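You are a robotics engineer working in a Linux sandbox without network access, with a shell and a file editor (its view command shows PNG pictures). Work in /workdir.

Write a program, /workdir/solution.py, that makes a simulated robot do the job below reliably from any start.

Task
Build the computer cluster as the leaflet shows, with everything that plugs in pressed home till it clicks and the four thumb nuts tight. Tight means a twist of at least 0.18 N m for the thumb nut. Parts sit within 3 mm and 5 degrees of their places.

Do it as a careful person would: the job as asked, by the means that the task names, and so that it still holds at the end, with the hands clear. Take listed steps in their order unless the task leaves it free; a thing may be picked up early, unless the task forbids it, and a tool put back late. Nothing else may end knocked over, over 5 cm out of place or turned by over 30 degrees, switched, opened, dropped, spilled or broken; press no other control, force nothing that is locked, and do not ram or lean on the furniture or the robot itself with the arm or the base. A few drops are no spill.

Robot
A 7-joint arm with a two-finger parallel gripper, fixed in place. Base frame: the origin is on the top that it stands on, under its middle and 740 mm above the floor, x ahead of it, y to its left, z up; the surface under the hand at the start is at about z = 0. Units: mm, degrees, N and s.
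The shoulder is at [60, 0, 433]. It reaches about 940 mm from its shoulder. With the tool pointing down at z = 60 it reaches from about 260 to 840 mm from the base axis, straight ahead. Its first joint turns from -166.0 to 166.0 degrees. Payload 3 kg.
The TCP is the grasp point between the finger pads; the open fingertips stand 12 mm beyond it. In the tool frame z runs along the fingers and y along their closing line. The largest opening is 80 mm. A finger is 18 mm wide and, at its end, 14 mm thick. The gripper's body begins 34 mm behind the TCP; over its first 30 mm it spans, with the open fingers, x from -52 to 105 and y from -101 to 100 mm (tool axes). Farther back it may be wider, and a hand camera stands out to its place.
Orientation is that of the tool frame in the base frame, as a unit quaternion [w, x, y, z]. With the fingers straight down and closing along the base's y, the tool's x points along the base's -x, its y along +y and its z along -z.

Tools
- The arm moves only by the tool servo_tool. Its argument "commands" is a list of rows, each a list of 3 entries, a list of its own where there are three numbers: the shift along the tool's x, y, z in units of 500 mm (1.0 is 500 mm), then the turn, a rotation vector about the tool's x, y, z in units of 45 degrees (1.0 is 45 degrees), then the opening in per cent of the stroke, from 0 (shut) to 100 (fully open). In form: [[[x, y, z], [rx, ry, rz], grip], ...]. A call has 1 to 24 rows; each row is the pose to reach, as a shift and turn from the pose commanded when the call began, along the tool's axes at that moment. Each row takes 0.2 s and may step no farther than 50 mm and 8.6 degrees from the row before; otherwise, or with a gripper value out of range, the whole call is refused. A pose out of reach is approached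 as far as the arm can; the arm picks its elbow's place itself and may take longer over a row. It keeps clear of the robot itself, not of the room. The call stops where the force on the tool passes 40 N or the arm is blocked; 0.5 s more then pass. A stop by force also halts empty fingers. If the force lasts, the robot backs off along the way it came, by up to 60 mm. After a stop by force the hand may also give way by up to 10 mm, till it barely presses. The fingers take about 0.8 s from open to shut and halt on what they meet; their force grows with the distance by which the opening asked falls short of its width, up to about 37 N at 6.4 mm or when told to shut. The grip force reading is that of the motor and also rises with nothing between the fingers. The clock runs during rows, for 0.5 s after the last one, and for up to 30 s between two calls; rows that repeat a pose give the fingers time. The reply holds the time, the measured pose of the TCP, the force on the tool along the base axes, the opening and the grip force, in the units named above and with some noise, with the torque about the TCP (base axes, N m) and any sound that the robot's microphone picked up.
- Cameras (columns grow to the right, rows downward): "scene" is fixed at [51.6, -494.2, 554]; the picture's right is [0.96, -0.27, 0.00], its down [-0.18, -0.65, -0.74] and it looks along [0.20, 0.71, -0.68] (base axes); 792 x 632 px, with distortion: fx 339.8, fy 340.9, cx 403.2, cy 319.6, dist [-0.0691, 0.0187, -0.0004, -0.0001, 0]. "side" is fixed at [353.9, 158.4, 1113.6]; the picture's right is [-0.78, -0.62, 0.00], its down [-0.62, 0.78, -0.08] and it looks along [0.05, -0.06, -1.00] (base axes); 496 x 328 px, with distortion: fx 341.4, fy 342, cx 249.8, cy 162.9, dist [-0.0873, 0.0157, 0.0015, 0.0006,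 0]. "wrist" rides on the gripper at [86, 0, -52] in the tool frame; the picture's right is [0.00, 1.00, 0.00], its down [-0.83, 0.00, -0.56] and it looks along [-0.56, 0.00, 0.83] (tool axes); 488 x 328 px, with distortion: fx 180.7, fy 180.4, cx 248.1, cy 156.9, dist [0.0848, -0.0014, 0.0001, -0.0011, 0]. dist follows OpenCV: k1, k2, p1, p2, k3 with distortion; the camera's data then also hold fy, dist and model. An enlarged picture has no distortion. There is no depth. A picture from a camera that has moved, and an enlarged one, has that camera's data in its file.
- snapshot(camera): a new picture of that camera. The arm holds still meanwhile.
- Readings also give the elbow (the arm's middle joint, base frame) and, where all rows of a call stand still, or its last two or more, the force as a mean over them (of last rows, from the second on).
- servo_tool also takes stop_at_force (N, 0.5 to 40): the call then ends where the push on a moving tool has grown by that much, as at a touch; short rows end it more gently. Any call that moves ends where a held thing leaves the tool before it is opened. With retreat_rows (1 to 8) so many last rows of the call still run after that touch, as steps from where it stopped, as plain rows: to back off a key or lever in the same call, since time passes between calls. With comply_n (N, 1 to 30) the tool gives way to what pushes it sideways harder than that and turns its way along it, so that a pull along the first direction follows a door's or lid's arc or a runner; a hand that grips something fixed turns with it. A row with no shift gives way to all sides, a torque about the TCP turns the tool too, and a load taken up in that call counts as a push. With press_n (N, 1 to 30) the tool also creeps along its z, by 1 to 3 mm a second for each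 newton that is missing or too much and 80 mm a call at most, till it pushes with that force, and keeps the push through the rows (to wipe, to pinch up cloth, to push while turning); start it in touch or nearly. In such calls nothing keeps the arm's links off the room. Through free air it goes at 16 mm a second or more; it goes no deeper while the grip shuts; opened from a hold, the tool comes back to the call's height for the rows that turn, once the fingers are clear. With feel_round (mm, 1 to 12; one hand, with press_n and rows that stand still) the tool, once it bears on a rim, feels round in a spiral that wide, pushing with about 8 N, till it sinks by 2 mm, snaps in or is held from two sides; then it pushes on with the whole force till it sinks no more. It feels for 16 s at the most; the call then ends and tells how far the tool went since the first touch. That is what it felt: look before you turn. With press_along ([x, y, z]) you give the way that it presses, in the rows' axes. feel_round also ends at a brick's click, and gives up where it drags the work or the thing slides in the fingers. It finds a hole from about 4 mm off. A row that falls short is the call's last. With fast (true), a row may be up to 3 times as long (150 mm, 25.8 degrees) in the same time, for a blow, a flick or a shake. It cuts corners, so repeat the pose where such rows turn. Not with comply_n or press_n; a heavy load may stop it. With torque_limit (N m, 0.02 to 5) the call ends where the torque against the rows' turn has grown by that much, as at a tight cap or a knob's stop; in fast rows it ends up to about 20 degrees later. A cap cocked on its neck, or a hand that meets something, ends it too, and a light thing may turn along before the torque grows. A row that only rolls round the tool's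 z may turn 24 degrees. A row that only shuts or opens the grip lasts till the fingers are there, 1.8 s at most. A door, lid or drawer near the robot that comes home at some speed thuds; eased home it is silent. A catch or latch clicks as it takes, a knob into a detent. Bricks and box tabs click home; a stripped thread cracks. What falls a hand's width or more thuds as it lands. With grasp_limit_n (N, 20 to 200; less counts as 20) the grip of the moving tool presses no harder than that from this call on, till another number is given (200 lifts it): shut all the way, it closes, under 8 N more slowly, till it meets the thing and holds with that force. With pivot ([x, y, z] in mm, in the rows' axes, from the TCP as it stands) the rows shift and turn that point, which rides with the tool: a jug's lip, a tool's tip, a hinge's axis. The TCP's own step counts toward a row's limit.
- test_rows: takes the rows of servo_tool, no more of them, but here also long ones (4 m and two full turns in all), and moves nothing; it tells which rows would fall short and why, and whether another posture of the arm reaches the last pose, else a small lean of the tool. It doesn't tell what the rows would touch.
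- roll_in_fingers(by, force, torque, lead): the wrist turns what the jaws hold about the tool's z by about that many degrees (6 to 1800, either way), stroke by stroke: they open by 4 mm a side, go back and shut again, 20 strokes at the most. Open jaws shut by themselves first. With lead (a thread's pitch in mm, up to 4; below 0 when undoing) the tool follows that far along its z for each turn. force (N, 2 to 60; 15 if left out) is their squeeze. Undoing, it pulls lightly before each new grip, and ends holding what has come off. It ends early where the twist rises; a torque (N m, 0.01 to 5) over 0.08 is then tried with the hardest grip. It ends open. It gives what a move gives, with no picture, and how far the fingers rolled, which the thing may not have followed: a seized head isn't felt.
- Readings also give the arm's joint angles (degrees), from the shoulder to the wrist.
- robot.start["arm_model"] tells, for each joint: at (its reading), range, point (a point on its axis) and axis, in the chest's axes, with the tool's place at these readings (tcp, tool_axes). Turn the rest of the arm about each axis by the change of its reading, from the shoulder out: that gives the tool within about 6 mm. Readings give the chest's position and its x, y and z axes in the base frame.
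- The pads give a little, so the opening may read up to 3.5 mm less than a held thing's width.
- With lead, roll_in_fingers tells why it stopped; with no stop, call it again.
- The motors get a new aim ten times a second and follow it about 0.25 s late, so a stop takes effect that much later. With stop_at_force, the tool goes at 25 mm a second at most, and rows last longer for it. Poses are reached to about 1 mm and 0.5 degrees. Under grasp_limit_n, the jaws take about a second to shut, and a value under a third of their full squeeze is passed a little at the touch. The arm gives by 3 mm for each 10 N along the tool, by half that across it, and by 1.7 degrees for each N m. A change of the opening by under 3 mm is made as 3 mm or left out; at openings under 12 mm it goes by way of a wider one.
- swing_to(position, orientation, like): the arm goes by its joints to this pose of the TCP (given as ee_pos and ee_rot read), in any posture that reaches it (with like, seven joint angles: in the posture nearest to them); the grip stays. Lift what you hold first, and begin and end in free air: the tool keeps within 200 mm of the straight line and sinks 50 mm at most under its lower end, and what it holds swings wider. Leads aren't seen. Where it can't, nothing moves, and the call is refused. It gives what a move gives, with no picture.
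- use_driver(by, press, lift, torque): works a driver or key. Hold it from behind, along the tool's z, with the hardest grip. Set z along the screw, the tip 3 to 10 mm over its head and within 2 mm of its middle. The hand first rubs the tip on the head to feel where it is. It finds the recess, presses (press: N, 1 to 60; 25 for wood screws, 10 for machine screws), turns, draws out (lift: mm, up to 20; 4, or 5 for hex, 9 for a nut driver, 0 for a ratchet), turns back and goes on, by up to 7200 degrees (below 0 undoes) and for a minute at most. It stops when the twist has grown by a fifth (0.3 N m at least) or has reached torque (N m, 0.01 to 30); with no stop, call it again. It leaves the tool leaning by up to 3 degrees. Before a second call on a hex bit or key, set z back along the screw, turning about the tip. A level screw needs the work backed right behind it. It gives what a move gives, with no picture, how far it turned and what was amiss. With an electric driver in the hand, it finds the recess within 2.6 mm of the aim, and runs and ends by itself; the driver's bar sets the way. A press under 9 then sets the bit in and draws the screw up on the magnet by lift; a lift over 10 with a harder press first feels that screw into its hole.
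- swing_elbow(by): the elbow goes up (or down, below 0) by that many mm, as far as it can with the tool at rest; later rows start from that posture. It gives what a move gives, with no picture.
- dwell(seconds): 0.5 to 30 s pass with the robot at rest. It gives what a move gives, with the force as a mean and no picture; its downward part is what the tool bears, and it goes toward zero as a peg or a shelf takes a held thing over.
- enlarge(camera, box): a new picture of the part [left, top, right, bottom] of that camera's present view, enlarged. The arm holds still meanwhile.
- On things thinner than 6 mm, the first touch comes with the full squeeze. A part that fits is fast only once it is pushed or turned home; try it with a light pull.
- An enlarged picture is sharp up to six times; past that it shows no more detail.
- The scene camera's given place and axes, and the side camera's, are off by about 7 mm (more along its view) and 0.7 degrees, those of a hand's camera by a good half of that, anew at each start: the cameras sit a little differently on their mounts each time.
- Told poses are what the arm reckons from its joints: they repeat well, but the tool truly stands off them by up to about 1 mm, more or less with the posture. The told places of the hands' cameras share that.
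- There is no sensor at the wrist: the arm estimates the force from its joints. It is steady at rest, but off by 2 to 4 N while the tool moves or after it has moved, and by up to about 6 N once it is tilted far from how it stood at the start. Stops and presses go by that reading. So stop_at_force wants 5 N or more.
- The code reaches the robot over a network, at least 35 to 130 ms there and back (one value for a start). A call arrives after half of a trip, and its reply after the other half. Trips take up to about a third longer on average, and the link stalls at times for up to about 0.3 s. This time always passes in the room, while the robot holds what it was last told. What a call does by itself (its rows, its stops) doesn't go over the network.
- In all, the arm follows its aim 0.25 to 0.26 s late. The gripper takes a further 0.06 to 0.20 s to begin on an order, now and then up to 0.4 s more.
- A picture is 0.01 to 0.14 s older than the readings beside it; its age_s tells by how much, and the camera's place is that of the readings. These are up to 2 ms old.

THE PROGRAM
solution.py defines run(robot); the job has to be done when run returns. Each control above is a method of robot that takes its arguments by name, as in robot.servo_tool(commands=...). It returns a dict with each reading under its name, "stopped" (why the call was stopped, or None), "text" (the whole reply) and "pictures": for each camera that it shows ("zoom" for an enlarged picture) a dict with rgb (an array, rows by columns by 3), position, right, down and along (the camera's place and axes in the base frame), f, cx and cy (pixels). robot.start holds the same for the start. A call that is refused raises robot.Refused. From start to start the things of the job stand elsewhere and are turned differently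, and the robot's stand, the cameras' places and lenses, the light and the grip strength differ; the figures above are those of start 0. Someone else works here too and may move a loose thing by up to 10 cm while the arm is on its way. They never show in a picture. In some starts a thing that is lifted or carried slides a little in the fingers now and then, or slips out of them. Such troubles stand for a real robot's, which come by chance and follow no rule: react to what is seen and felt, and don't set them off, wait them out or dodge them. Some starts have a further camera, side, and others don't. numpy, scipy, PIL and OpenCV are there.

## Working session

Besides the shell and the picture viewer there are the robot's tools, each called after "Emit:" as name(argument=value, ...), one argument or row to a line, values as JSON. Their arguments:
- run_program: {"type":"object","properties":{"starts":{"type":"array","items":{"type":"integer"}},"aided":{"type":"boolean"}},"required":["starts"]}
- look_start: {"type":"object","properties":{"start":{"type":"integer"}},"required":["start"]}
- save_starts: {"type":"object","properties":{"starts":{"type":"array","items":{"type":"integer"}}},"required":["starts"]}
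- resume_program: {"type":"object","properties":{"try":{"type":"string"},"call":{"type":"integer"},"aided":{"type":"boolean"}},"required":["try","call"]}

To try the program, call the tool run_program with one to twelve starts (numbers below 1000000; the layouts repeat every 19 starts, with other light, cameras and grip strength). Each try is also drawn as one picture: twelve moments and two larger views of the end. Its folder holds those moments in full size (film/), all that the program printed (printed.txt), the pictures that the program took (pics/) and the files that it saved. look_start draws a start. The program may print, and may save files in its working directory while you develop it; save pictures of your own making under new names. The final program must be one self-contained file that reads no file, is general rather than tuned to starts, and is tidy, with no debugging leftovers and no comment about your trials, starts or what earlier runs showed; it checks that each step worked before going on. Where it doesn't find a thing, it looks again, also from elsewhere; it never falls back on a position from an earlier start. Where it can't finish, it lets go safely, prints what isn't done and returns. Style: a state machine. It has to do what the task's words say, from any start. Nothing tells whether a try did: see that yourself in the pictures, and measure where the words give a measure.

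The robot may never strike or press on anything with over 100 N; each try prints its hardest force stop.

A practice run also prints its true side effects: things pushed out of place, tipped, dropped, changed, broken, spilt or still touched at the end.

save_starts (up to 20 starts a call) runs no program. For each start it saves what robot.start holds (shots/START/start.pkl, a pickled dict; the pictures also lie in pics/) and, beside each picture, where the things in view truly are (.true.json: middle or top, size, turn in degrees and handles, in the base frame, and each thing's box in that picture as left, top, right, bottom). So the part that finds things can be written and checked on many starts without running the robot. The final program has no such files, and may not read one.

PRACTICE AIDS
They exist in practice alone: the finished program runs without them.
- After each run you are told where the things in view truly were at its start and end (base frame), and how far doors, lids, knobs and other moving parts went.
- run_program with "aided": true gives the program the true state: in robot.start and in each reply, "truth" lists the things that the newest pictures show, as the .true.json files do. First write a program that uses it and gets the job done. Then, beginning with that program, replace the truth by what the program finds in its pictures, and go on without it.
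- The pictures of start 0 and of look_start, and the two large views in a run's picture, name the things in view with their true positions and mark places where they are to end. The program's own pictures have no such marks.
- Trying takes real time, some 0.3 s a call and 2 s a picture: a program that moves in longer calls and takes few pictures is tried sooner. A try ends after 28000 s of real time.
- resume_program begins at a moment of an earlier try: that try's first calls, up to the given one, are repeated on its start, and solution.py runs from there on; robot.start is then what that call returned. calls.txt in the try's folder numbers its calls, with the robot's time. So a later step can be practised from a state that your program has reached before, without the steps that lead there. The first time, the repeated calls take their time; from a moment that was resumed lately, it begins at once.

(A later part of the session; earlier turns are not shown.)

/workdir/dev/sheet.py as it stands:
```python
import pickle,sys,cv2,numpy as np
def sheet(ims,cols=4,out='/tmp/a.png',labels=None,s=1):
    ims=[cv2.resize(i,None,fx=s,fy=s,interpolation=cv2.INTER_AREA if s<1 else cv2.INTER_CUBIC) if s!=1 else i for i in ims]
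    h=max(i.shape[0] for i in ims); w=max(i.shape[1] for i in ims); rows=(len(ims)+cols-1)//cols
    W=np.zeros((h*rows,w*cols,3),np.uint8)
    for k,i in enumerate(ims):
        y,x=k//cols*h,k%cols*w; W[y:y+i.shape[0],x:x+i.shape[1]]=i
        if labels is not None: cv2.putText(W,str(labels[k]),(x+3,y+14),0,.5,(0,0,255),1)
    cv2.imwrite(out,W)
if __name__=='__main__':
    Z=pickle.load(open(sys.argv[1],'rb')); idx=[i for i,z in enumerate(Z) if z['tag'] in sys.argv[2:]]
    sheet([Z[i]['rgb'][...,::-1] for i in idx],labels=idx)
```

```bash
cd /workdir/dev && cat p0_base.py p1_models.py
```

```text
"""Builds the computer cluster of the leaflet with one arm and its wrist camera.

Every thing on the table has a model made of boxes and cylinders. The models are fitted to the
wrist camera's pictures, and grips and paths are planned among them. Plug-in parts that lie flat
are first stood up in their tray's holder and then taken again from above.
Units are mm, degrees and N; a pose is a 4 x 4 matrix.
"""
import itertools
from functools import cached_property, lru_cache

import cv2
import numpy as np
from scipy.optimize import least_squares
from scipy.spatial import ConvexHull
from scipy.spatial.transform import Rotation

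cv2.setNumThreads(1)
EX, EY, EZ = AXES = np.eye(3)


# ----------------------------------------------------------------------------- poses

def unit(v):
    v = np.asarray(v, float)
    return v / np.maximum(np.linalg.norm(v, axis=-1, keepdims=True), 1e-9)


def pose(place=(0, 0, 0), axes=AXES):
    out = np.eye(4)
    out[:3, :3], out[:3, 3] = axes, place
    return out


def shift(x=0.0, y=0.0, z=0.0):
    return pose((x, y, z))


def turn(axis, degrees):
    return pose(axes=Rotation.from_rotvec(unit(axis) * np.radians(degrees)).as_matrix())


def flat(x, y, z, yaw):
    return shift(x, y, z) @ turn(EZ, yaw)


def inverse(t):
    return pose(-t[:3, :3].T @ t[:3, 3], t[:3, :3].T)


def carry(t, points):
    return np.asarray(points) @ t[:3, :3].T + t[:3, 3]


def moved(t, by):
    """The pose t, shifted along the base's axes."""
    return pose(t[:3, 3] + by, t[:3, :3])


def twist(t):
    """Shift and rotation vector of a pose."""
    return np.r_[t[:3, 3], Rotation.from_matrix(t[:3, :3]).as_rotvec(degrees=True)]


def untwist(v):
    return pose(v[:3], Rotation.from_rotvec(v[3:], degrees=True).as_matrix())


def apart(a, b):
    """Distance and angle between two poses."""
    v = twist(inverse(a) @ b)
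    return np.linalg.norm(v[:3]), np.linalg.norm(v[3:])


def heading(v):
    return np.degrees(np.arctan2(v[1], v[0]))


def angle(a, b):
    return np.degrees(np.arccos(np.clip(np.dot(unit(a), unit(b)), -1, 1)))


def spread(lo, hi, step):
    """The middles of equal cells, no longer than step, from lo to hi."""
    n = max(1, int(np.ceil((hi - lo) / step)))
    return lo + (np.arange(n) + 0.5) * (hi - lo) / n


def lattice(*ranges):
    return np.stack(np.meshgrid(*ranges, indexing="ij"), -1).reshape(-1, len(ranges))


# ----------------------------------------------------------------------------- models

class Solid:
    """A box, or an upright cylinder within that box. One without thickness is a mark on a face."""

    def __init__(self, x, y, z, colour=None, round=False, hard=True, edges=True, corner=1.0):
        lo, hi = np.array([r if np.ndim(r) else (r, r) for r in (x, y, z)], float).T
        self.lo, self.hi, self.middle, self.half = lo, hi, (lo + hi) / 2, (hi - lo) / 2
        self.mark = self.half.min() == 0
        self.colour, self.round, self.corner, self.edges = colour, round, corner, edges
        self.hard, self.corners = hard and not self.mark, lattice(*zip(lo, hi))

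    def edge_samples(self, step):
        """Rows of point, tangent, the normals of both faces, and a cylinder's radius for its outline."""
        rows = []
        if self.round:
            radius = self.half[0]
            for a in spread(0, 2 * np.pi, min(step / radius, 0.6)):
                out = np.array([np.cos(a), np.sin(a), 0])
                for end in ([1] if self.mark else [-1, 1]):
                    point = self.middle + radius * out + end * self.half[2] * EZ
                    rows.append(np.r_[point, np.cross(EZ, out), end * EZ, EZ if self.mark else out, 0])
            if not self.mark:
                for z, side in lattice(spread(self.lo[2] + 1, self.hi[2] - 1, step), [-radius, radius]):
                    rows.append(np.r_[self.middle[:2], z, EZ, 0 * EZ, 0 * EZ, side])
            return rows
        for k in range(3):
            if self.half[k] < self.corner + 0.7:
                continue
            i, j = (k + 1) % 3, (k + 2) % 3
            for a, b in itertools.product(*([-1, 1] if self.half[n] else [1] for n in (i, j))):
                normals = (a * AXES[i], b * AXES[j])
                if self.mark:
                    normals = (AXES[np.argmin(self.half)],) * 2
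                for s in spread(self.corner - self.half[k], self.half[k] - self.corner, step):
                    point = self.middle + a * self.half[i] * AXES[i] + b * self.half[j] * AXES[j] + s * AXES[k]
                    rows.append(np.r_[point, AXES[k], normals[0], normals[1], 0])
        return rows

    def skin_samples(self, step, rim=False):
        """Rows of point and normal all over the surface; with rim, out to the very edges."""
        def ticks(k, step=step):
            if rim:
                return np.linspace(self.lo[k], self.hi[k], int(np.ceil(2 * self.half[k] / step)) + 1)
            return spread(self.lo[k], self.hi[k], min(step, max(self.half[k], 2.5)))

        faces = []
        for k, side in itertools.product(range(3), (-1, 1)):
            if (self.mark and (self.half[k] or side < 0)) or (self.round and k < 2):
                continue
            points = lattice(*([self.middle[k] + side * self.half[k]] if n == k else ticks(n) for n in range(3)))
            if self.round:
                points = points[np.linalg.norm((points - self.middle)[:, :2], axis=1) < self.half[0]]
            faces.append(np.c_[points, np.tile(side * AXES[k], (len(points), 1))])
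        if self.round and not self.mark:
            a, z = lattice(spread(0, 2 * np.pi, min(step / self.half[0], 0.8)), ticks(2)).T
            out = np.c_[np.cos(a), np.sin(a), 0 * a]
            faces.append(np.c_[self.middle[:2] + self.half[0] * out[:, :2], z, out])
        return np.vstack(faces)


def about(middle, size):
    return middle - size / 2, middle + size / 2


def cylinder(x, y, diameter, z, colour=None, **more):
    return Solid(about(x, diameter), about(y, diameter), z, colour, round=True, **more)


def slotted(x, y, block, slot, z, colour, inside=None):
    """A socket or a tray's holder: a block with the mouth of a slot on its top."""
    return [Solid(about(x, block[0]), about(y, block[1]), z, colour),
            Solid(about(x, slot[0]), about(y, slot[1]), z[1], inside)]


class Model:
    """The shape and the colours of one kind of thing."""

    def __init__(self, solids, step):
        self.solids, self.step = solids, step
        hard = [s for s in solids if s.hard]
        self.middles, self.halves = np.array([s.middle for s in hard]), np.array([s.half for s in hard])
        self.rounds = np.array([s.round for s in hard])
        self.lo, self.hi = (self.middles - self.halves).min(0), (self.middles + self.halves).max(0)
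        self.middle, self.radius = (self.lo + self.hi) / 2, np.linalg.norm(self.hi - self.lo) / 2
        self.corners = lattice(*zip(self.lo, self.hi))

    def distance(self, points):
        """Signed distance of points, given in the model's frame, from its surface."""
        d = np.abs(points[..., None, :] - self.middles)
        d[..., self.rounds, :2] = np.linalg.norm(d[..., self.rounds, :2], axis=-1, keepdims=True) * [1, 0]
        d -= self.halves
        return (np.linalg.norm(np.maximum(d, 0), axis=-1) + np.minimum(d.max(-1), 0)).min(-1)

    def hides(self, points, eye):
        """Which points lie behind the model as seen from eye; all in the model's frame."""
        ray = eye - points
        slope = 1 / np.where(np.abs(ray) < 1e-6, 1e-6, ray)[:, None]
        start = points[:, None] - self.middles
        a, b = (-self.halves - start) * slope, (self.halves - start) * slope
        near, far = np.minimum(a, b).max(-1), np.maximum(a, b).min(-1)
        if self.rounds.any():
            s, r = start[:, self.rounds, :2], ray[:, None, :2]
            rr = (r * r).sum(-1) + 1e-9
            mid = -(s * r).sum(-1) / rr
            room = mid ** 2 - ((s * s).sum(-1) - self.halves[self.rounds, 0] ** 2) / rr
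            half = np.sqrt(np.abs(room)) * np.sign(room)
            near[:, self.rounds] = np.maximum(near[:, self.rounds], mid - half)
            far[:, self.rounds] = np.minimum(far[:, self.rounds], mid + half)
        return ((np.maximum(near, 0) < far) & (near < 1)).any(1)

    @cached_property
    def edges(self):
        rows = np.array([row for s in self.solids if s.edges for row in s.edge_samples(self.step)])
        return rows[(rows[:, 12] != 0) | (self.distance(rows[:, :3] + 0.1 * (rows[:, 6:9] + rows[:, 9:12])) > 0)]

    def edges_from(self, eye):
        """Points and tangents of the edges, which of them an eye sees, and the points lifted off the surface."""
        points, tangents, one, two, radius = np.split(self.edges, [3, 6, 9, 12], axis=1)
        sight = unit(eye - points)
        side = unit(np.cross(tangents, sight)) * radius
        points = points + side
        lifted = points + 0.1 * (one + two + unit(side))
        facing = (np.maximum((one * sight).sum(1), (two * sight).sum(1)) > 0.12) | (radius[:, 0] != 0)
        facing &= np.abs((tangents * sight).sum(1)) < 0.97
        facing[facing] = ~self.hides(lifted[facing], eye)
        return points, tangents, facing, lifted

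    @cached_property
    def skin(self):
        """Points, normals and colours on the faces that show a known colour."""
        rows, colours = [], []
        for k, solid in enumerate(self.solids):
            if solid.colour:
                own = solid.skin_samples(self.step * 1.4)
                own = own[self.distance(own[:, :3] + 0.1 * own[:, 3:]) > 0]
                for mark in self.solids[k + 1:]:
                    if mark.mark:
                        own = own[(np.abs(own[:, :3] - mark.middle) > mark.half + 0.5).any(1)]
                rows.append(own)
                colours += [solid.colour] * len(own)
        rows = np.vstack(rows)
        return rows[:, :3], rows[:, 3:], np.array(colours)

    @lru_cache(maxsize=None)
    def look_from(self, direction, most):
        """What shows from a direction: edge points, their tangents, and patches as colour, points and weight."""
        def thinned(rows, count):
            return np.float32(rows[np.random.default_rng(0).permutation(len(rows))[:count]])

        eye = self.middle + unit(direction) * (300 + 2 * self.radius)
        rims, tangents, seen, _ = self.edges_from(eye)
        rims, tangents = np.hsplit(thinned(np.c_[rims, tangents][seen], int(most * (1 + self.radius / 60))), 2)
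        points, normals, colours = self.skin
        seen = (normals * unit(eye - points)).sum(1) > 0.25
        seen[seen] = ~self.hides((points + 0.1 * normals)[seen], eye)
        names, counts = np.unique(colours[seen], return_counts=True)
        weights = np.minimum(counts, 12) * np.where(names == "pale", 0.4, 1.0) * counts ** 0.25
        return rims, tangents, [(name, thinned(points[seen & (colours == name)], int(most * weight) + 2), weight)
                                for name, weight in zip(names, weights / max(weights.sum(), 1))]

    @cached_property
    def shell(self):
        """Points all over the surface, for clearances."""
        points = np.vstack([s.skin_samples(min(max(2.5, s.half.max() / 12), 12), rim=True)[:, :3]
                            for s in self.solids if s.hard])
        return points[self.distance(points) > -0.3].astype(np.float32)


CARD_COLOURS = ("red", "yellow", "blue", "purple")
STUDS = lattice([-101.0, 101.0], [-51.0, 51.0])
BOARD_SEAT, STUD_TOP, BOARD_TOP, SOCKET_TOP, HOLDER_TOP, DECK_TOP = 16.0, 90.0, 1.6, 11.6, 14.0, 3.0
CARD_SOCKETS = {colour: (-72.0 + 40 * k, 22.0) for k, colour in enumerate(CARD_COLOURS)}
DRIVE_SOCKETS = [(x, -36.0) for x, _ in CARD_SOCKETS.values()]
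POWER_SOCKET, FUSE_SOCKET = (83.0, 14.0), (83.0, -26.0)
CARD_HOLDERS = [(x, 26.2) for x in (-72.0, -24.0, 24.0, 72.0)]
DRIVE_HOLDERS = [(x, -38.0) for x, _ in CARD_HOLDERS]
POWER_HOLDER, FUSE_HOLDER = (94.0, 24.0), (94.0, -30.0)


def card_model(colour):
    """Like all plug-in parts it stands along z with its tab below z = 0. Its fins face +x."""
    fins = [Solid(13.4, about(y, 1.9), (0, 36), colour) for y in (-10.6, 0, 10.6)]
    return Model([Solid((1, 13.4), (-22, 22), (0, 36), colour), Solid((-1, 1), (-28, 28), (0, 42), colour),
                  Solid((-1, 1), (-22.3, 8.9), (-7, 0), "brass"), Solid((-1, 1), (11.1, 22.3), (-7, 0), "brass"),
                  Solid((-2.4, -1), (-18, 18), (4, 36), edges=False)] + fins, 5)


def board_model():
    top = (BOARD_TOP, SOCKET_TOP)
    solids = [Solid((-111, 111), (-61, 61), (0, BOARD_TOP), "green", corner=5)]
    solids += [cylinder(x, y, 6.6, BOARD_TOP) for x, y in STUDS]
    for colour, (x, y) in CARD_SOCKETS.items():
        solids += slotted(x, y, (13.2, 54), (3.8, 46.5), top, colour)
    for x, y in DRIVE_SOCKETS:
        solids += slotted(x, y, (10.8, 30), (5.3, 22.4), top, "black")
    solids += slotted(*POWER_SOCKET, (14.2, 36.2), (5.5, 27.5), top, "pale")
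    return Model(solids + slotted(*FUSE_SOCKET, (10.2, 24.2), (3.5, 17.7), top, "orange"), 8)


def card_tray_model():
    solids = [Solid((-98.3, 98.3), (-61, 61), (1.5, 3.5), "dark", corner=6)]
    for card, drive in zip(CARD_HOLDERS, DRIVE_HOLDERS):
        solids += slotted(*card, (30, 62), (3.1, 46.8), (3.5, HOLDER_TOP), "dark")
        solids += slotted(*drive, (20, 36), (4.2, 21.7), (3.5, HOLDER_TOP), "dark")
    return Model(solids, 8)


def power_tray_model():
    solids = [Solid((-116.3, 116.3), (-55.2, 55.2), (1.5, 3.5), "dark", corner=6)]
    solids += slotted(*POWER_HOLDER, (26, 44), (5.4, 27.8), (3.5, HOLDER_TOP), "dark")
    solids += slotted(*FUSE_HOLDER, (14, 26), (2.2, 18), (3.5, HOLDER_TOP), "dark")
    return Model(solids + [cylinder(x, 28, 5.6, (3.5, 17.5)) for x in (-94, -48, -2, 44)], 6)


def base_model():
    solids = [Solid((-117.6, 117.6), (-67.8, 67.8), (0.5, 9.5), "steel", corner=8)]
    for x, y in STUDS:
        solids += [cylinder(x, y, 12.7, (9.5, BOARD_SEAT)), cylinder(x, y, 5.4, (BOARD_SEAT, 76)),
                   cylinder(x, y, 6, (76, 87.7)), cylinder(x, y, 3.5, (87.7, STUD_TOP))]
    return Model(solids, 6)


def deck_model():
    solids = [Solid((-7, 7), (-32, 32), (DECK_TOP, 23), "black", corner=4),
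              Solid((-111, 111), (-61, 61), (0, DECK_TOP), "pale", corner=6)]
    solids += [Solid(about(x, 50), (-25, 25), (DECK_TOP, 13), "grille", corner=4) for x in (-54.5, 54.5)]
    return Model(solids + [cylinder(x, y, 6.6, DECK_TOP) for x, y in STUDS], 8)


def leaflet_model():
    """An A3 sheet; y runs up from the middle of its lower edge."""
    cells = [Solid((x, x + 101), (93, 268), 0, corner=3) for x in (-202, -101, 0, 101)]
    drawings = [Solid(about(x, 30), about(y, 14), 0, "green", edges=False) for x, y in ((-48, 222), (52, 208), (153, 208))]
    return Model([Solid((-210, 210), (0, 297), (-2, 0), "pale"), Solid((-202, 202), (8, 181), 0), *cells, *drawings,
                  Solid((39, 158), (13, 84), 0), *(cylinder(x, y, 10, 0, "brass") for x, y in lattice([47, 150], [20, 77]))], 12)


MODELS = {
    **{colour: card_model(colour) for colour in CARD_COLOURS},
    "drive": Model([Solid((-4.8, 4.8), (-14.7, 14.7), (0, 36), "pale"), Solid((-1.5, 1.5), (-10, 10), (-6, 0), "black"),
                    Solid(4.8, (-12.2, 12.2), (12, 28.2)), Solid(4.8, (-10, 10), (14.5, 25.5), "print", edges=False)], 3.5),
    "power": Model([Solid((-10, 10), (-19, 19), (0, 26), "pale"), Solid((-2, 2), (-13, 3.8), (-6, 0), "black"),
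                    Solid((-2, 2), (6.2, 13), (-6, 0), "black"), Solid((-5, 5), (4, 14), 26, "green"),
                    Solid(10, (-12, 12), (7, 19), "print", edges=False)], 3.5),
    "fuse": Model([Solid((-3.4, 3.4), (-9.2, 9.2), (0, 13), "orange"), Solid((-0.5, 0.5), (-8.2, 8.2), (-6, 0), "pale")], 2),
    "spacer": Model([cylinder(0, 0, 15, (0, 60), "black")], 4),
    "nut": Model([cylinder(0, 0, 25.4, (5, 16), "brass"), cylinder(0, 0, 14, (0, 5), edges=False),
                  cylinder(0, 0, 6.4, 16)], 4),
    "board": board_model(), "deck": deck_model(), "base": base_model(),
    "card tray": card_tray_model(), "power tray": power_tray_model(), "leaflet": leaflet_model(),
}
```

```bash
cd /workdir/dev && cat p2_vision.py
```

```text
# ----------------------------------------------------------------------------- pictures

# hue, saturation and brightness against the table's, each from and to
COLOURS = {
    "red": ((-14, 11), (0.35, 9), (0.08, 9)), "orange": ((14, 31), (0.33, 9), (0.35, 9)),
    "brass": ((32, 66), (0.26, 0.72), (0.3, 9)), "yellow": ((42, 62), (0.48, 9), (0.1, 9)),
    "green": ((130, 172), (0.2, 9), (0.12, 9)), "blue": ((210, 238), (0.36, 9), (0.1, 9)),
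    "purple": ((256, 297), (0.28, 9), (0.1, 9)), "black": (None, (-1, 9), (-1, 0.3)),
    "dark": (None, (-1, 0.36), (-1, 0.56)), "steel": ((190, 260), (0.04, 0.3), (0.4, 1.2)),
    "pale": (None, (-1, 0.22), (0.45, 9)),
}
LOOKS_LIKE = {"yellow": ("brass",), "brass": ("yellow", "orange"), "grille": ("black", "print"), "dark": ("black",),
              "black": ("print",)}


def within(value, bounds, soft):
    return np.clip(np.minimum(value - bounds[0], bounds[1] - value) / soft + 0.5, 0, 1)


class View:
    """An enlarged picture of the wrist camera, with the hand as it stood."""

    def __init__(self, picture, mount, tool, opening):
        self.rgb, self.f = picture["rgb"], picture["f"]
        self.centre = np.array([picture["cx"], picture["cy"]]) - 0.5
        self.size = np.array(self.rgb.shape[1::-1])
        axes = np.array([picture[k] for k in ("right", "down", "along")]).T
        self.told = pose(picture["position"], Rotation.from_matrix(axes).as_matrix())
        self.tool, self.hand = tool, hand_at(round(opening, 1))
        self.aim(mount)
        self.expect(np.full(3, 180.0), [])

    def aim(self, mount):
        """Takes account of how the camera truly sits on its mount."""
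        self.camera = self.told @ mount
        self.eye, self.axes = self.camera[:3, 3], self.camera[:3, :3]

    def expect(self, white, known):
        """Sets the table's colour, and the things whose colours are not to count for any other."""
        self.white, self.known, self.maps = white, known, {}

    def project(self, points):
        c = (points - self.eye) @ self.axes
        return c[..., :2] / np.maximum(c[..., 2:], 1) * self.f + self.centre

    def inside(self, pixels, margin=2):
        return ((pixels >= margin) & (pixels <= self.size - 1 - margin)).all(-1)

    def ground(self, pixels, z):
        """Where the rays through these pixels meet the level z."""
        ray = np.insert((pixels - self.centre) / self.f, 2, 1, axis=-1) @ self.axes.T
        return self.eye + ray * ((z - self.eye[2]) / np.minimum(ray[..., 2:], -1e-3))

    def scale(self, point):
        """Pixels to the mm at a point."""
        return self.f / max((point - self.eye) @ self.axes[:, 2], 20)

    def outline(self, shapes, grow):
        """A mask of convex shapes, each given by its corners."""
        mask = np.zeros(self.rgb.shape[:2], np.uint8)
        for corners in shapes:
            if ((corners - self.eye) @ self.axes[:, 2]).min() > 10:
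                cv2.fillConvexPoly(mask, cv2.convexHull(self.project(corners).round().astype(np.int32)), 1)
        return cv2.dilate(mask, np.ones((2 * int(grow) + 1,) * 2, np.uint8))

    @cached_property
    def tone(self):
        return cv2.GaussianBlur(np.log(self.rgb.astype(np.float32) + 40), (0, 0), 0.7)

    def layer(self, name, level=0):
        """How much each pixel is clear of the hand, or has some colour, or the edges' directions; halved level times."""
        if (name, level) not in self.maps:
            if name == "edges":
                found = self.edge_layer(level)
            elif level:
                found = cv2.pyrDown(self.layer(name, level - 1))
            elif name == "clear":
                fingers = [carry(self.tool, finger.corners) for finger in self.hand.fingers]
                found = 1 - self.outline(fingers, 2 + 3 * self.scale(self.tool[:3, 3])).astype(np.float32)
            else:
                found = self.colour_layer(name)
            self.maps[name, level] = found
        return self.maps[name, level]

    def edge_layer(self, level):
        tone = self.tone
        for _ in range(level):
            tone = cv2.pyrDown(tone)
        x, y = (cv2.Sobel(tone, -1, *order, scale=1 / 8) for order in ((1, 0), (0, 1)))
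        doubled = np.dstack([(x * x - y * y).sum(2), 2 * (x * y).sum(2)])
        doubled /= np.linalg.norm(doubled, axis=2, keepdims=True) + (0.025 * 1.3 ** level) ** 2
        return cv2.GaussianBlur(doubled, (0, 0), 0.8)

    def colour_layer(self, name):
        balanced = cv2.GaussianBlur((self.rgb + np.float32(2)) / self.white.astype(np.float32), (0, 0), 0.6)
        hue, saturation, brightness = cv2.split(cv2.cvtColor(balanced, cv2.COLOR_RGB2HSV))
        scale = self.scale(self.ground(self.size / 2, 10))
        if name == "grille":
            return np.maximum(self.layer("black"), self.layer("print"))
        if name == "print":
            paper = cv2.morphologyEx(brightness, cv2.MORPH_CLOSE, np.ones((2 * int(scale + 1) + 1,) * 2, np.uint8))
            ink = within(1 - brightness / paper, (0.14, 9), 0.1) * (paper > 0.5) * (saturation < 0.25)
            found = within(cv2.GaussianBlur(ink, (0, 0), 2 * scale), (0.17, 9), 0.2)
        else:
            hues, saturations, brightnesses = COLOURS[name]
            found = within(saturation, saturations, 0.4 * saturations[0] if hues else 0.1) * within(brightness, brightnesses, 0.1)
            if hues:
                found *= within((hue + 30) % 360 - 30, hues, 5)
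        shapes = [carry(thing.at, solid.corners) for thing in self.known for solid in thing.model.solids
                  if solid.colour == name or name in LOOKS_LIKE.get(solid.colour, ()) and solid.half[2] > 1.5]
        return (found * self.layer("clear") * (1 - self.outline(shapes, 1 + scale))).astype(np.float32)


def sample(image, pixels, border=cv2.BORDER_REPLICATE):
    return cv2.remap(image, pixels.astype(np.float32), None, cv2.INTER_LINEAR, borderMode=border)


class Edges:
    """A model's edges in one view, each with the steps in tone that cross its normal."""

    def __init__(self, model, at, view, reach, covers):
        points, tangents, seen, lifted = model.edges_from(carry(inverse(at), view.eye))
        points, lifted = carry(at, points), carry(at, lifted)
        seen &= view.inside(view.project(points), 3)
        for cover, place in [(view.hand, view.tool), *covers]:
            back = inverse(place)
            seen[seen] = ~cover.hides(carry(back, lifted[seen]), carry(back, view.eye))
        self.view, self.index, self.count = view, np.flatnonzero(seen), int(seen.sum())
        self.local = carry(inverse(at), points[seen])
        if not self.count:
            return
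        self.pixels = view.project(points[seen])
        along = unit(view.project(points[seen] + tangents[seen] @ at[:3, :3].T) - self.pixels)
        self.normals = along[:, ::-1] * [-1, 1]
        span = int(np.ceil(reach)) + 2
        line = self.pixels[:, None] + np.arange(-span, span + 1)[:, None] * self.normals[:, None]
        profile = sum(sample(view.tone, line + s * along[:, None]) for s in (-2, 0, 2)) / 3
        step = np.linalg.norm(profile[:, 2:] - profile[:, :-2], axis=2) / 2
        before, here, after = step[:, :-2], step[:, 1:-1], step[:, 2:]
        bend = np.minimum(before - 2 * here + after, -1e-6)
        self.offsets = np.arange(2 - span, span - 1) + np.clip((before - after) / (2 * bend), -0.5, 0.5)
        self.strength = np.where((here >= before) & (here > after), here ** 2 / (here ** 2 + 0.02 ** 2), 0)
        self.strength *= (here / step.max(1, keepdims=True).clip(1e-6)) ** 0.3

    def misses(self, at, width):
        """For each point the way to the likeliest step (pixels), and how much that step counts."""
        now = ((self.view.project(carry(at, self.local)) - self.pixels) * self.normals).sum(1)
        way = self.offsets - now[:, None]
        worth = self.strength * np.exp(-0.5 * (way / width) ** 2)
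        best = np.arange(self.count), worth.argmax(1)
        return way[best], worth[best]

    def slopes(self, at, frame):
        """How the points move along their normals with a small twist in the given frame."""
        view, points = self.view, carry(at, self.local)
        c = (points - view.eye) @ view.axes
        push = np.c_[self.normals, -(self.normals * c[:, :2]).sum(1) / c[:, 2]] * (view.f / c[:, 2:])
        push = push @ view.axes.T @ frame[:3, :3]
        return np.c_[push, np.cross(carry(inverse(frame), points), push) * np.radians(1)]


FREE = (30, 30, 30, 30, 30, 30)
LEVEL = (30, 30, 0.02, 0.01, 0.01, 30)


def fit(model, at, views, doubt=FREE, reach=3.0, covers=lambda view: (), frame=None):
    """Moves a model till its edges lie on the pictures' edges.

    doubt holds how far the pose may be off along and about the axes of frame (the model's own if not given),
    reach how many mm the edges are looked for. Gives the pose and the share of the edges that were met.
    """
    hinge = shift(*model.middle) if frame is None else inverse(at) @ frame
    start, stiffness, support = at @ hinge, 1 / np.square(doubt), 0.0
    for part in (1.0, 0.45, 0.2):
        widths = [max(reach * part * view.scale(at[:3, 3]), 1.6) / 2 for view in views]
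        found = [(Edges(model, at, view, 2.5 * width, covers(view)), width) for view, width in zip(views, widths)]
        found = [(edges, width) for edges, width in found if edges.count > 3]
        if not found:
            return at, 0.0
        for _ in range(4):
            normal, pull = np.diag(stiffness), -stiffness * twist(inverse(start) @ at @ hinge)
            for edges, width in found:
                way, worth = edges.misses(at, width)
                slopes = edges.slopes(at, at @ hinge)
                weighted = slopes.T * (worth / width ** 2 * min(1, 40 / edges.count))
                normal, pull = normal + weighted @ slopes, pull + weighted @ way
            at = at @ hinge @ untwist(np.linalg.solve(normal, pull)) @ inverse(hinge)
        support = np.concatenate([edges.misses(at, 1.0)[1] for edges, _ in found]).mean()
    return at, float(support)


def likeness(model, poses, views, grain, edges=True):
    """How well the model, in each of many nearby poses, explains the pictures; grain is the mm that don't matter."""
    met, seen = np.zeros((2, 2, len(poses)))
    middles = poses[:, :3, :3] @ model.middle + poses[:, :3, 3]
    for view in views:
        scale = view.scale(middles.mean(0))
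        rows = np.flatnonzero(view.inside(view.project(middles), -0.6 * model.radius * scale))
        if not len(rows):
            continue
        scale = view.scale(middles[rows].mean(0))
        level = int(np.clip(np.round(np.log2(grain * scale / 1.6)), 0, 5))
        sight = unit(view.eye - middles[rows].mean(0)) @ poses[rows[0], :3, :3]
        rims, tangents, patches = model.look_from(tuple(np.round(sight * 5)), 60 if edges else 8)
        lens = (np.array([[view.f, 0, view.centre[0]], [0, view.f, view.centre[1]], [0, 0, 2 ** level]])
                @ inverse(view.camera)[:3] @ poses[rows]).astype(np.float32)

        def project(points):
            c = points @ lens[:, :, :3].transpose(0, 2, 1) + lens[:, None, :, 3]
            return c[..., :2] / np.maximum(c[..., 2:], 1)

        for name, points, weight in patches:
            pixels = project(points)
            met[0, rows] += weight * sample(view.layer(name, level), pixels, cv2.BORDER_CONSTANT).mean(1)
            seen[0, rows] += weight * sample(view.layer("clear", level), pixels, cv2.BORDER_CONSTANT).mean(1)
        if edges:
            pixels = project(rims)
            x, y = np.moveaxis(project(rims + tangents) - pixels, -1, 0)
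            found = sample(view.layer("edges", level), pixels)
            clear = sample(view.layer("clear", level), pixels, cv2.BORDER_CONSTANT)
            aligned = (found[..., 0] * (y * y - x * x) - found[..., 1] * 2 * x * y) / (x * x + y * y + 1e-6)
            met[1, rows] += (clear * aligned).mean(1)
            seen[1, rows] += clear.mean(1)
    colour, outline = met / (seen + 0.15)
    return np.sqrt(colour * outline.clip(0)) if edges else colour


def polish(model, at, views, scatter, grain, cost=lambda poses: 0):
    """Improves a pose by rounds of random trials; scatter holds the mm and degrees of the first, in the base's axes."""
    random, scatter = np.random.default_rng(0), np.array(scatter, float)
    for _ in range(6):
        trials = random.normal(size=(160, 6)) * scatter * np.minimum(np.arange(160), 1)[:, None]
        poses = nudged(at, model.middle, trials)
        scores = likeness(model, poses, views, grain) - cost(poses)
        best = trials[np.argsort(-scores)[:14]]
        at = nudged(at, model.middle, best[:6].mean(0, keepdims=True))[0]
        scatter, grain = 0.35 * scatter + 0.65 * best.std(0), grain * 0.85
    return at


def nudged(at, middle, twists):
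    """Many poses: at, shifted along the base's axes and turned about them through its point middle."""
    poses = np.tile(at, (len(twists), 1, 1))
    poses[:, :3, :3] = Rotation.from_rotvec(twists[:, 3:], degrees=True).as_matrix() @ at[:3, :3]
    poses[:, :3, 3] = carry(at, middle) + twists[:, :3] - poses[:, :3, :3] @ middle
    return poses
```

```bash
cd /workdir/dev && cat p3_body.py p4_arm.py devlib.py x_wide.py build.py
```

```text
# ----------------------------------------------------------------------------- the robot's body

class Hull:
    """A convex piece of the hand."""

    def __init__(self, corners):
        self.corners = np.array(corners, float)
        planes = np.unique(ConvexHull(self.corners).equations.round(4), axis=0)
        self.normals, self.offsets = planes[:, :3].T, planes[:, 3]

    def distance(self, points):
        return (points @ self.normals + self.offsets).max(-1)

    def hides(self, points, eye, margin):
        start = points @ self.normals + self.offsets - margin
        fall = start - (eye @ self.normals + self.offsets - margin)
        cross = start / np.where(np.abs(fall) < 1e-6, 1e-6, fall)
        return np.where(fall > 0, cross, 0).max(-1).clip(0) < np.where(fall > 0, 1, cross).min(-1).clip(None, 1)


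def prism(outline, half_width):
    """A piece of the hand from its outline in the tool's x and z."""
    return Hull([(x, y, z) for x, z in outline for y in (-half_width, half_width)])


FINGERTIP, PALM = 12.0, -34.0
HAND_BODY = [prism([(-18, -33), (18, -33), (-25, -44), (25, -44), (-33, -104), (33, -104)], 103),
             prism([(-54, -44), (-20, -44), (-54, -104), (-20, -104)], 19),
             prism([(72, -59), (94, -46), (113, -70), (92, -85)], 17),
             prism([(20, -68), (20, -90), (90, -62), (90, -85)], 17)]


class Hand:
    """The hand in the tool's frame, at one opening."""

    def __init__(self, opening):
        outline = [(9, 0, FINGERTIP), (9, 13.5, FINGERTIP), (9, 13.5, -5.5), (10.5, 0, PALM), (10.5, 25, -23), (10.5, 25, PALM)]
        self.fingers = [Hull([(end * x, side * (opening / 2 + y), z) for x, y, z in outline for end in (-1, 1)])
                        for side in (-1, 1)]
        self.pieces = self.fingers + HAND_BODY
        self.corners = np.vstack([piece.corners for piece in self.pieces])

    def distance(self, points):
        return np.min([piece.distance(points) for piece in self.pieces], axis=0)

    def hides(self, points, eye):
        return np.any([piece.hides(points, eye, 0.8) for piece in self.fingers + HAND_BODY[:1]], axis=0)


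@lru_cache(maxsize=None)
def hand_at(opening):
    return Hand(opening)


class Chain:
    """The arm's kinematics. Its methods take many postures at once."""

    # link, joint whose point it is measured from with the arm stretched, offset, radius
    BALLS = [(0, 1, (-15, 0, -300), 100), (0, 1, (0, 0, -190), 72), (0, 1, (0, 0, -100), 78), (1, 1, (0, -58, 0), 72),
             (1, 1, (0, 58, 0), 72), (1, 1, (0, 0, 130), 72),
             (2, 3, (0, -45, 0), 66), (2, 3, (0, 45, 0), 66), (3, 3, (-82, 0, 90), 64), (4, 4, (0, 0, -200), 60),
             (4, 4, (0, 65, -110), 55), (4, 4, (0, 70, 0), 64), (5, 4, (0, 0, 0), 57), (5, 4, (-88, 0, -10), 55),
             (6, 4, (-88, 0, 70), 50), (6, 4, (-40, 0, 80), 42)]
    TRUNK = 6

    def __init__(self, start):
        model = start["arm_model"]
        chest = pose(start["chest position"], np.array(start["chest axes"]).T)
        self.lo, self.hi = np.array(model["range"]).T
        self.points, self.axes = carry(chest, model["point"]), unit(np.array(model["axis"]) @ chest[:3, :3].T)
        back = self.links(-np.array([model["at"]]))[0]
        self.points = np.array([carry(t, point) for t, point in zip(back, self.points)])
        self.axes = np.einsum("jab,jb->ja", back[:, :3, :3], self.axes)
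        self.tip = back[-1] @ chest @ pose(model["tcp"], Rotation.from_matrix(np.array(model["tool_axes"]).T).as_matrix())
        self.shoulder = self.points[1]
        self.ball_links = [link for link, *_ in self.BALLS]
        self.ball_places = np.array([np.r_[self.points[joint] + offset, 1] for _, joint, offset, _ in self.BALLS])
        self.radii = np.array([radius for *_, radius in self.BALLS], float)

    def links(self, q):
        cross = np.cross(AXES, self.axes[:, None])
        a = np.radians(q)[..., None, None]
        spin = AXES + np.sin(a) * cross + (1 - np.cos(a)) * (cross @ cross)
        links = np.zeros(q.shape + (4, 4))
        links[..., :3, :3], links[..., 3, 3] = spin, 1
        links[..., :3, 3] = self.points - np.einsum("njab,jb->nja", spin, self.points)
        for k in range(1, 7):
            links[:, k] = links[:, k - 1] @ links[:, k]
        return links

    def tool(self, q):
        return self.links(np.atleast_2d(q))[:, -1].reshape(np.shape(q)[:-1] + (4, 4)) @ self.tip

    def balls(self, q):
        return np.einsum("nkab,kb->nka", self.links(q)[:, self.ball_links], self.ball_places)[..., :3]

    def margin(self, q):
        """Degrees left to the nearest stop."""
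        return np.minimum(q - self.lo, self.hi - q).min(-1)

    def strain(self, q):
        """How awkward a posture is, and the slope of that."""
        low, high = np.exp((self.lo - q) / 10), np.exp((q - self.hi) / 10)
        aside = np.array([0, 0, 1, 0, 0.2, 0, 0]) / 150 ** 2
        return (low + high + aside * q ** 2).sum(-1), (high - low) / 10 + 2 * aside * q

    def solve(self, goals, q, steps, ease=0.0):
        """Moves postures to their goals, the shortest way as the servo does, or with ease away from the stops.

        Gives the postures and which of them got there.
        """
        for step in range(steps + 1):
            links = self.links(q)
            tool = links[:, -1] @ self.tip
            swivel = Rotation.from_matrix(goals[..., :3, :3] @ tool[:, :3, :3].transpose(0, 2, 1)).as_rotvec()
            error = np.c_[goals[..., :3, 3] - tool[:, :3, 3], 300 * swivel]
            if step == steps:
                return q, np.linalg.norm(error, axis=1) < 1.5
            axes = np.einsum("njab,jb->nja", links[..., :3, :3], self.axes)
            points = np.einsum("njab,jb->nja", links[..., :3, :3], self.points) + links[..., :3, 3]
            slope = np.concatenate([np.cross(axes, tool[:, None, :3, 3] - points), 300 * axes], 2) * np.radians(1)
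            drift = np.clip(-ease * self.strain(q)[1], -6, 6) * (step < steps - 4)
            gram = slope.transpose(0, 2, 1) @ slope + 0.01 * np.eye(6)
            rest = error - np.einsum("nj,nja->na", drift, slope)
            change = drift + (slope @ np.linalg.solve(gram, rest[..., None]))[..., 0]
            change *= np.minimum(1, 25 / np.abs(change).max(1, keepdims=True).clip(1e-9))
            q = np.clip(q + change, self.lo, self.hi)

    def postures(self, goals, near):
        """Several tries at a posture for each goal: an array goals x tries x 7, and which are good."""
        goals = np.array(goals)
        seeds = np.array([near] + [(0, 25, side * 40 * flip, 140, side * (20 + 120 * flip), 25 - 40 * flip, 0)
                                   for side in (-1, 1) for flip in (0, 1)], float)
        q = np.tile(seeds, (len(goals), 1, 1))
        q[:, 1:, 0] = heading((goals[:, :3, 3] - self.shoulder).T)[:, None] - 0.6 * seeds[1:, 2]
        goals, q = np.repeat(goals, len(seeds), 0), q.reshape(-1, 7)
        for _ in range(3):
            own = self.tool(q)[:, :3, :3].transpose(0, 2, 1) @ goals[:, :3, :3]
            roll = np.degrees(np.arctan2(own[:, 1, 0] - own[:, 0, 1], own[:, 0, 0] + own[:, 1, 1]))
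            middle = (self.lo[6] + self.hi[6]) / 2
            q[:, 6] = np.clip((q[:, 6] + roll - middle + 180) % 360 - 180 + middle, self.lo[6], self.hi[6])
            q, there = self.solve(goals, q, 10, ease=200)
        return q.reshape(-1, len(seeds), 7), (there & (self.margin(q) > 3)).reshape(-1, len(seeds))


# ----------------------------------------------------------------------------- the robot's controls

class Fault(Exception):
    """A step did not work."""


STROKE = 80.0
DOWN = pose(axes=np.diag([-1.0, 1.0, -1.0]))


def pointing(place, yaw, tilt=0.0):
    """A pose of the tool, fingers down, whose camera looks towards yaw; tilt raises its gaze."""
    return moved(turn(EZ, yaw) @ DOWN @ turn(EY, -tilt), place)


class Arm:
    """Sends the robot its orders and keeps its last readings."""

    def __init__(self, robot):
        self.robot, self.chain, self.grip = robot, Chain(robot.start), 100.0
        self.read(robot.start)
        self.lens = robot.start["pictures"]["wrist"]
        self.mount = np.eye(4)
        self.seat = inverse(self.tool) @ View(self.lens, self.mount, self.tool, self.opening).told
        self.still = True

    def read(self, reply):
        w, x, y, z = reply["ee_rot"]
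        self.tool = pose(reply["ee_pos"], Rotation.from_quat([x, y, z, w]).as_matrix())
        self.q, self.opening = np.array(reply["joint angles"]), reply["grip_width"]
        self.reply, self.still = reply, False
        return reply

    def rows(self, twists, **how):
        commands = [[(v[:3] / 500).tolist(), (v[3:] / 45).tolist(), self.grip] for v in np.array(twists, float)]
        return self.read(self.robot.servo_tool(commands=commands, **how))

    def step(self, way, pace=40.0, rest=0, **how):
        """Moves straight by a twist in the tool's frame, pace mm to a row, and rests for some rows."""
        count = np.ceil(max(np.linalg.norm(way[:3]) / pace, np.linalg.norm(way[3:]) / min(8, pace / 2), 1))
        count = int(min(count, 24 - rest))
        return self.rows([way * min(k / count, 1) for k in range(1, count + rest + 1)], **how)

    def glide(self, goal, pace=40.0, rest=0, **how):
        return self.step(twist(inverse(self.tool) @ goal), pace, rest, **how)

    def wait(self, rows=1, **how):
        return self.rows(np.zeros((rows, 6)), **how)

    def set_jaws(self, opening, **how):
        self.grip = float(np.clip(100 * opening / STROKE, 0, 100))
        self.wait(2, **how)

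    def swing(self, q):
        goal = self.chain.tool(q)
        x, y, z, w = Rotation.from_matrix(goal[:3, :3]).as_quat()
        return self.read(self.robot.swing_to(position=goal[:3, 3].tolist(), orientation=[w, x, y, z], like=q.tolist()))

    def pixel(self, points, tool):
        """Where points show in the camera's plain picture, and how far ahead they are."""
        c = carry(inverse(tool @ self.seat @ self.mount), points)
        ray = c[..., :2] / np.maximum(c[..., 2:], 1)
        bulge = 1 + self.lens["dist"][0] * (ray * ray).sum(-1, keepdims=True)
        return ray * bulge * self.lens["f"] + [self.lens["cx"], self.lens["cy"]], c[..., 2]

    def picture(self, pixel, zoom):
        """An enlarged picture round a pixel of the plain one."""
        if not self.still:
            self.wait()
        size = np.array(self.lens["rgb"].shape[1::-1])
        half = size / np.clip(zoom, 1.05, 6) / 2
        middle = np.clip(pixel, half, size - half)
        box = np.r_[middle - half, middle + half].round().astype(int).tolist()
        reply = self.robot.enlarge(camera="wrist", box=box)
        self.still = True
        return View(reply["pictures"]["zoom"], self.mount, self.tool, self.opening)

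    def picture_of(self, points):
        """The closest picture that holds all these points."""
        pixels, size = self.pixel(points, self.tool)[0], self.lens["rgb"].shape[1::-1]
        lo, hi = np.clip(pixels.min(0), 0, size), np.clip(pixels.max(0), 0, size)
        return self.picture((lo + hi) / 2, (size / (hi - lo + 6)).min())


import glob,pickle,os,sys
HERE=os.path.dirname(os.path.abspath(__file__))
for f in sorted(glob.glob(HERE+'/p[0-9]_*.py')): exec(compile(open(f).read(),f,'exec'))
from sheet import sheet
np.set_printoptions(precision=2,suppress=True,linewidth=160)
def draw(view,items,s=2,gain=1):
    im=cv2.resize(np.clip(view.rgb[...,::-1]*float(gain),0,255).astype('u1'),None,fx=s,fy=s,interpolation=cv2.INTER_CUBIC)
    for model,at in items:
        p,t,seen,_=model.edges_from(carry(inverse(at),view.eye)); h=model.step*.3
        a=(view.project(carry(at,(p-t*h)[seen]))+.5)*s-.5; b=(view.project(carry(at,(p+t*h)[seen]))+.5)*s-.5
        for u,v in zip(a,b):
            if abs(u).max()<5000 and abs(v).max()<5000: cv2.line(im,tuple((u*16).astype(int)),tuple((v*16).astype(int)),(255,0,255),1,cv2.LINE_AA,4)
    return im
def load_views(path):
    out=[]
    for d in pickle.load(open(path,'rb')):
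        v=View.__new__(View); v.__dict__.update({k:x for k,x in d.items() if k in('rgb','f','centre','size','told','tool','opening','camera','eye','axes')}); v.hand=hand_at(round(d.get('opening',80),1)); v.expect(d.get('white',np.full(3,180.)),[]); out.append(v)
    return out
def ortho(v,at,xr,yr,s):
    x,y=np.meshgrid(np.arange(*xr,1/s),np.arange(yr[1],yr[0],-1/s)); P=carry(at,np.stack([x,y,0*x],-1)); px=v.project(P)
    return sample(v.rgb[...,::-1].copy(),px),v.inside(px)&((P-v.eye)@v.axes[:,2]>10)
def gridlines(im,xr,yr,s,step):
    for a in range(int(np.ceil(xr[0]/step))*step,int(xr[1]),step): X=int((a-xr[0])*s); cv2.line(im,(X,0),(X,im.shape[0]),(255,160,0),1); cv2.putText(im,str(a),(X+1,11),0,.4,(0,0,255),1)
    for a in range(int(np.ceil(yr[0]/step))*step,int(yr[1]),step): Y=int((yr[1]-a)*s); cv2.line(im,(0,Y),(im.shape[1],Y),(255,160,0),1); cv2.putText(im,str(a),(1,Y-1),0,.4,(0,0,255),1)
    return im
import pickle
def run(robot):
    a=Arm(robot); views=[]
    def go(t):
        q,ok=a.chain.postures([t],a.q); cost=np.where(ok[0],a.chain.strain(q[0])[0]+np.abs(q[0]-a.q).max(1)/100,99)
        r=a.swing(q[0][cost.argmin()]); print(r['time'],a.q,np.round(apart(a.tool,t),1))
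    a.glide(moved(a.tool,[0,0,100]))
    for y,rolls in((-110,(-60,0,60)),(110,(60,0,-60))):
        for roll in rolls:
            t=pointing([0,0,0],roll,-8); t=moved(t,np.array([380,y,600])-(t@a.seat)[:3,3]); go(t)
            for px in lattice([130,358],[82,200]): views.append(a.picture(px,2))
    for y in (-100,50,200):
        t=pointing([0,0,0],0,-45); t=moved(t,np.array([380,y,420])-(t@a.seat)[:3,3]); go(t)
        views.append(a.picture([244,120],1.3))
    pickle.dump([v.__dict__ for v in views],open('wide.pkl','wb'))
import glob,sys,os
os.chdir(os.path.dirname(os.path.abspath(__file__)))
src=''.join(open(f).read() for f in sorted(glob.glob('p[0-9]_*.py')))
for extra in sys.argv[1:]: src+='\n\n'+open(extra).read()
open('../solution.py','w').write(src.rstrip()+'\n')
compile(src,'solution.py','exec'); print(len(src.splitlines()),'lines')
```

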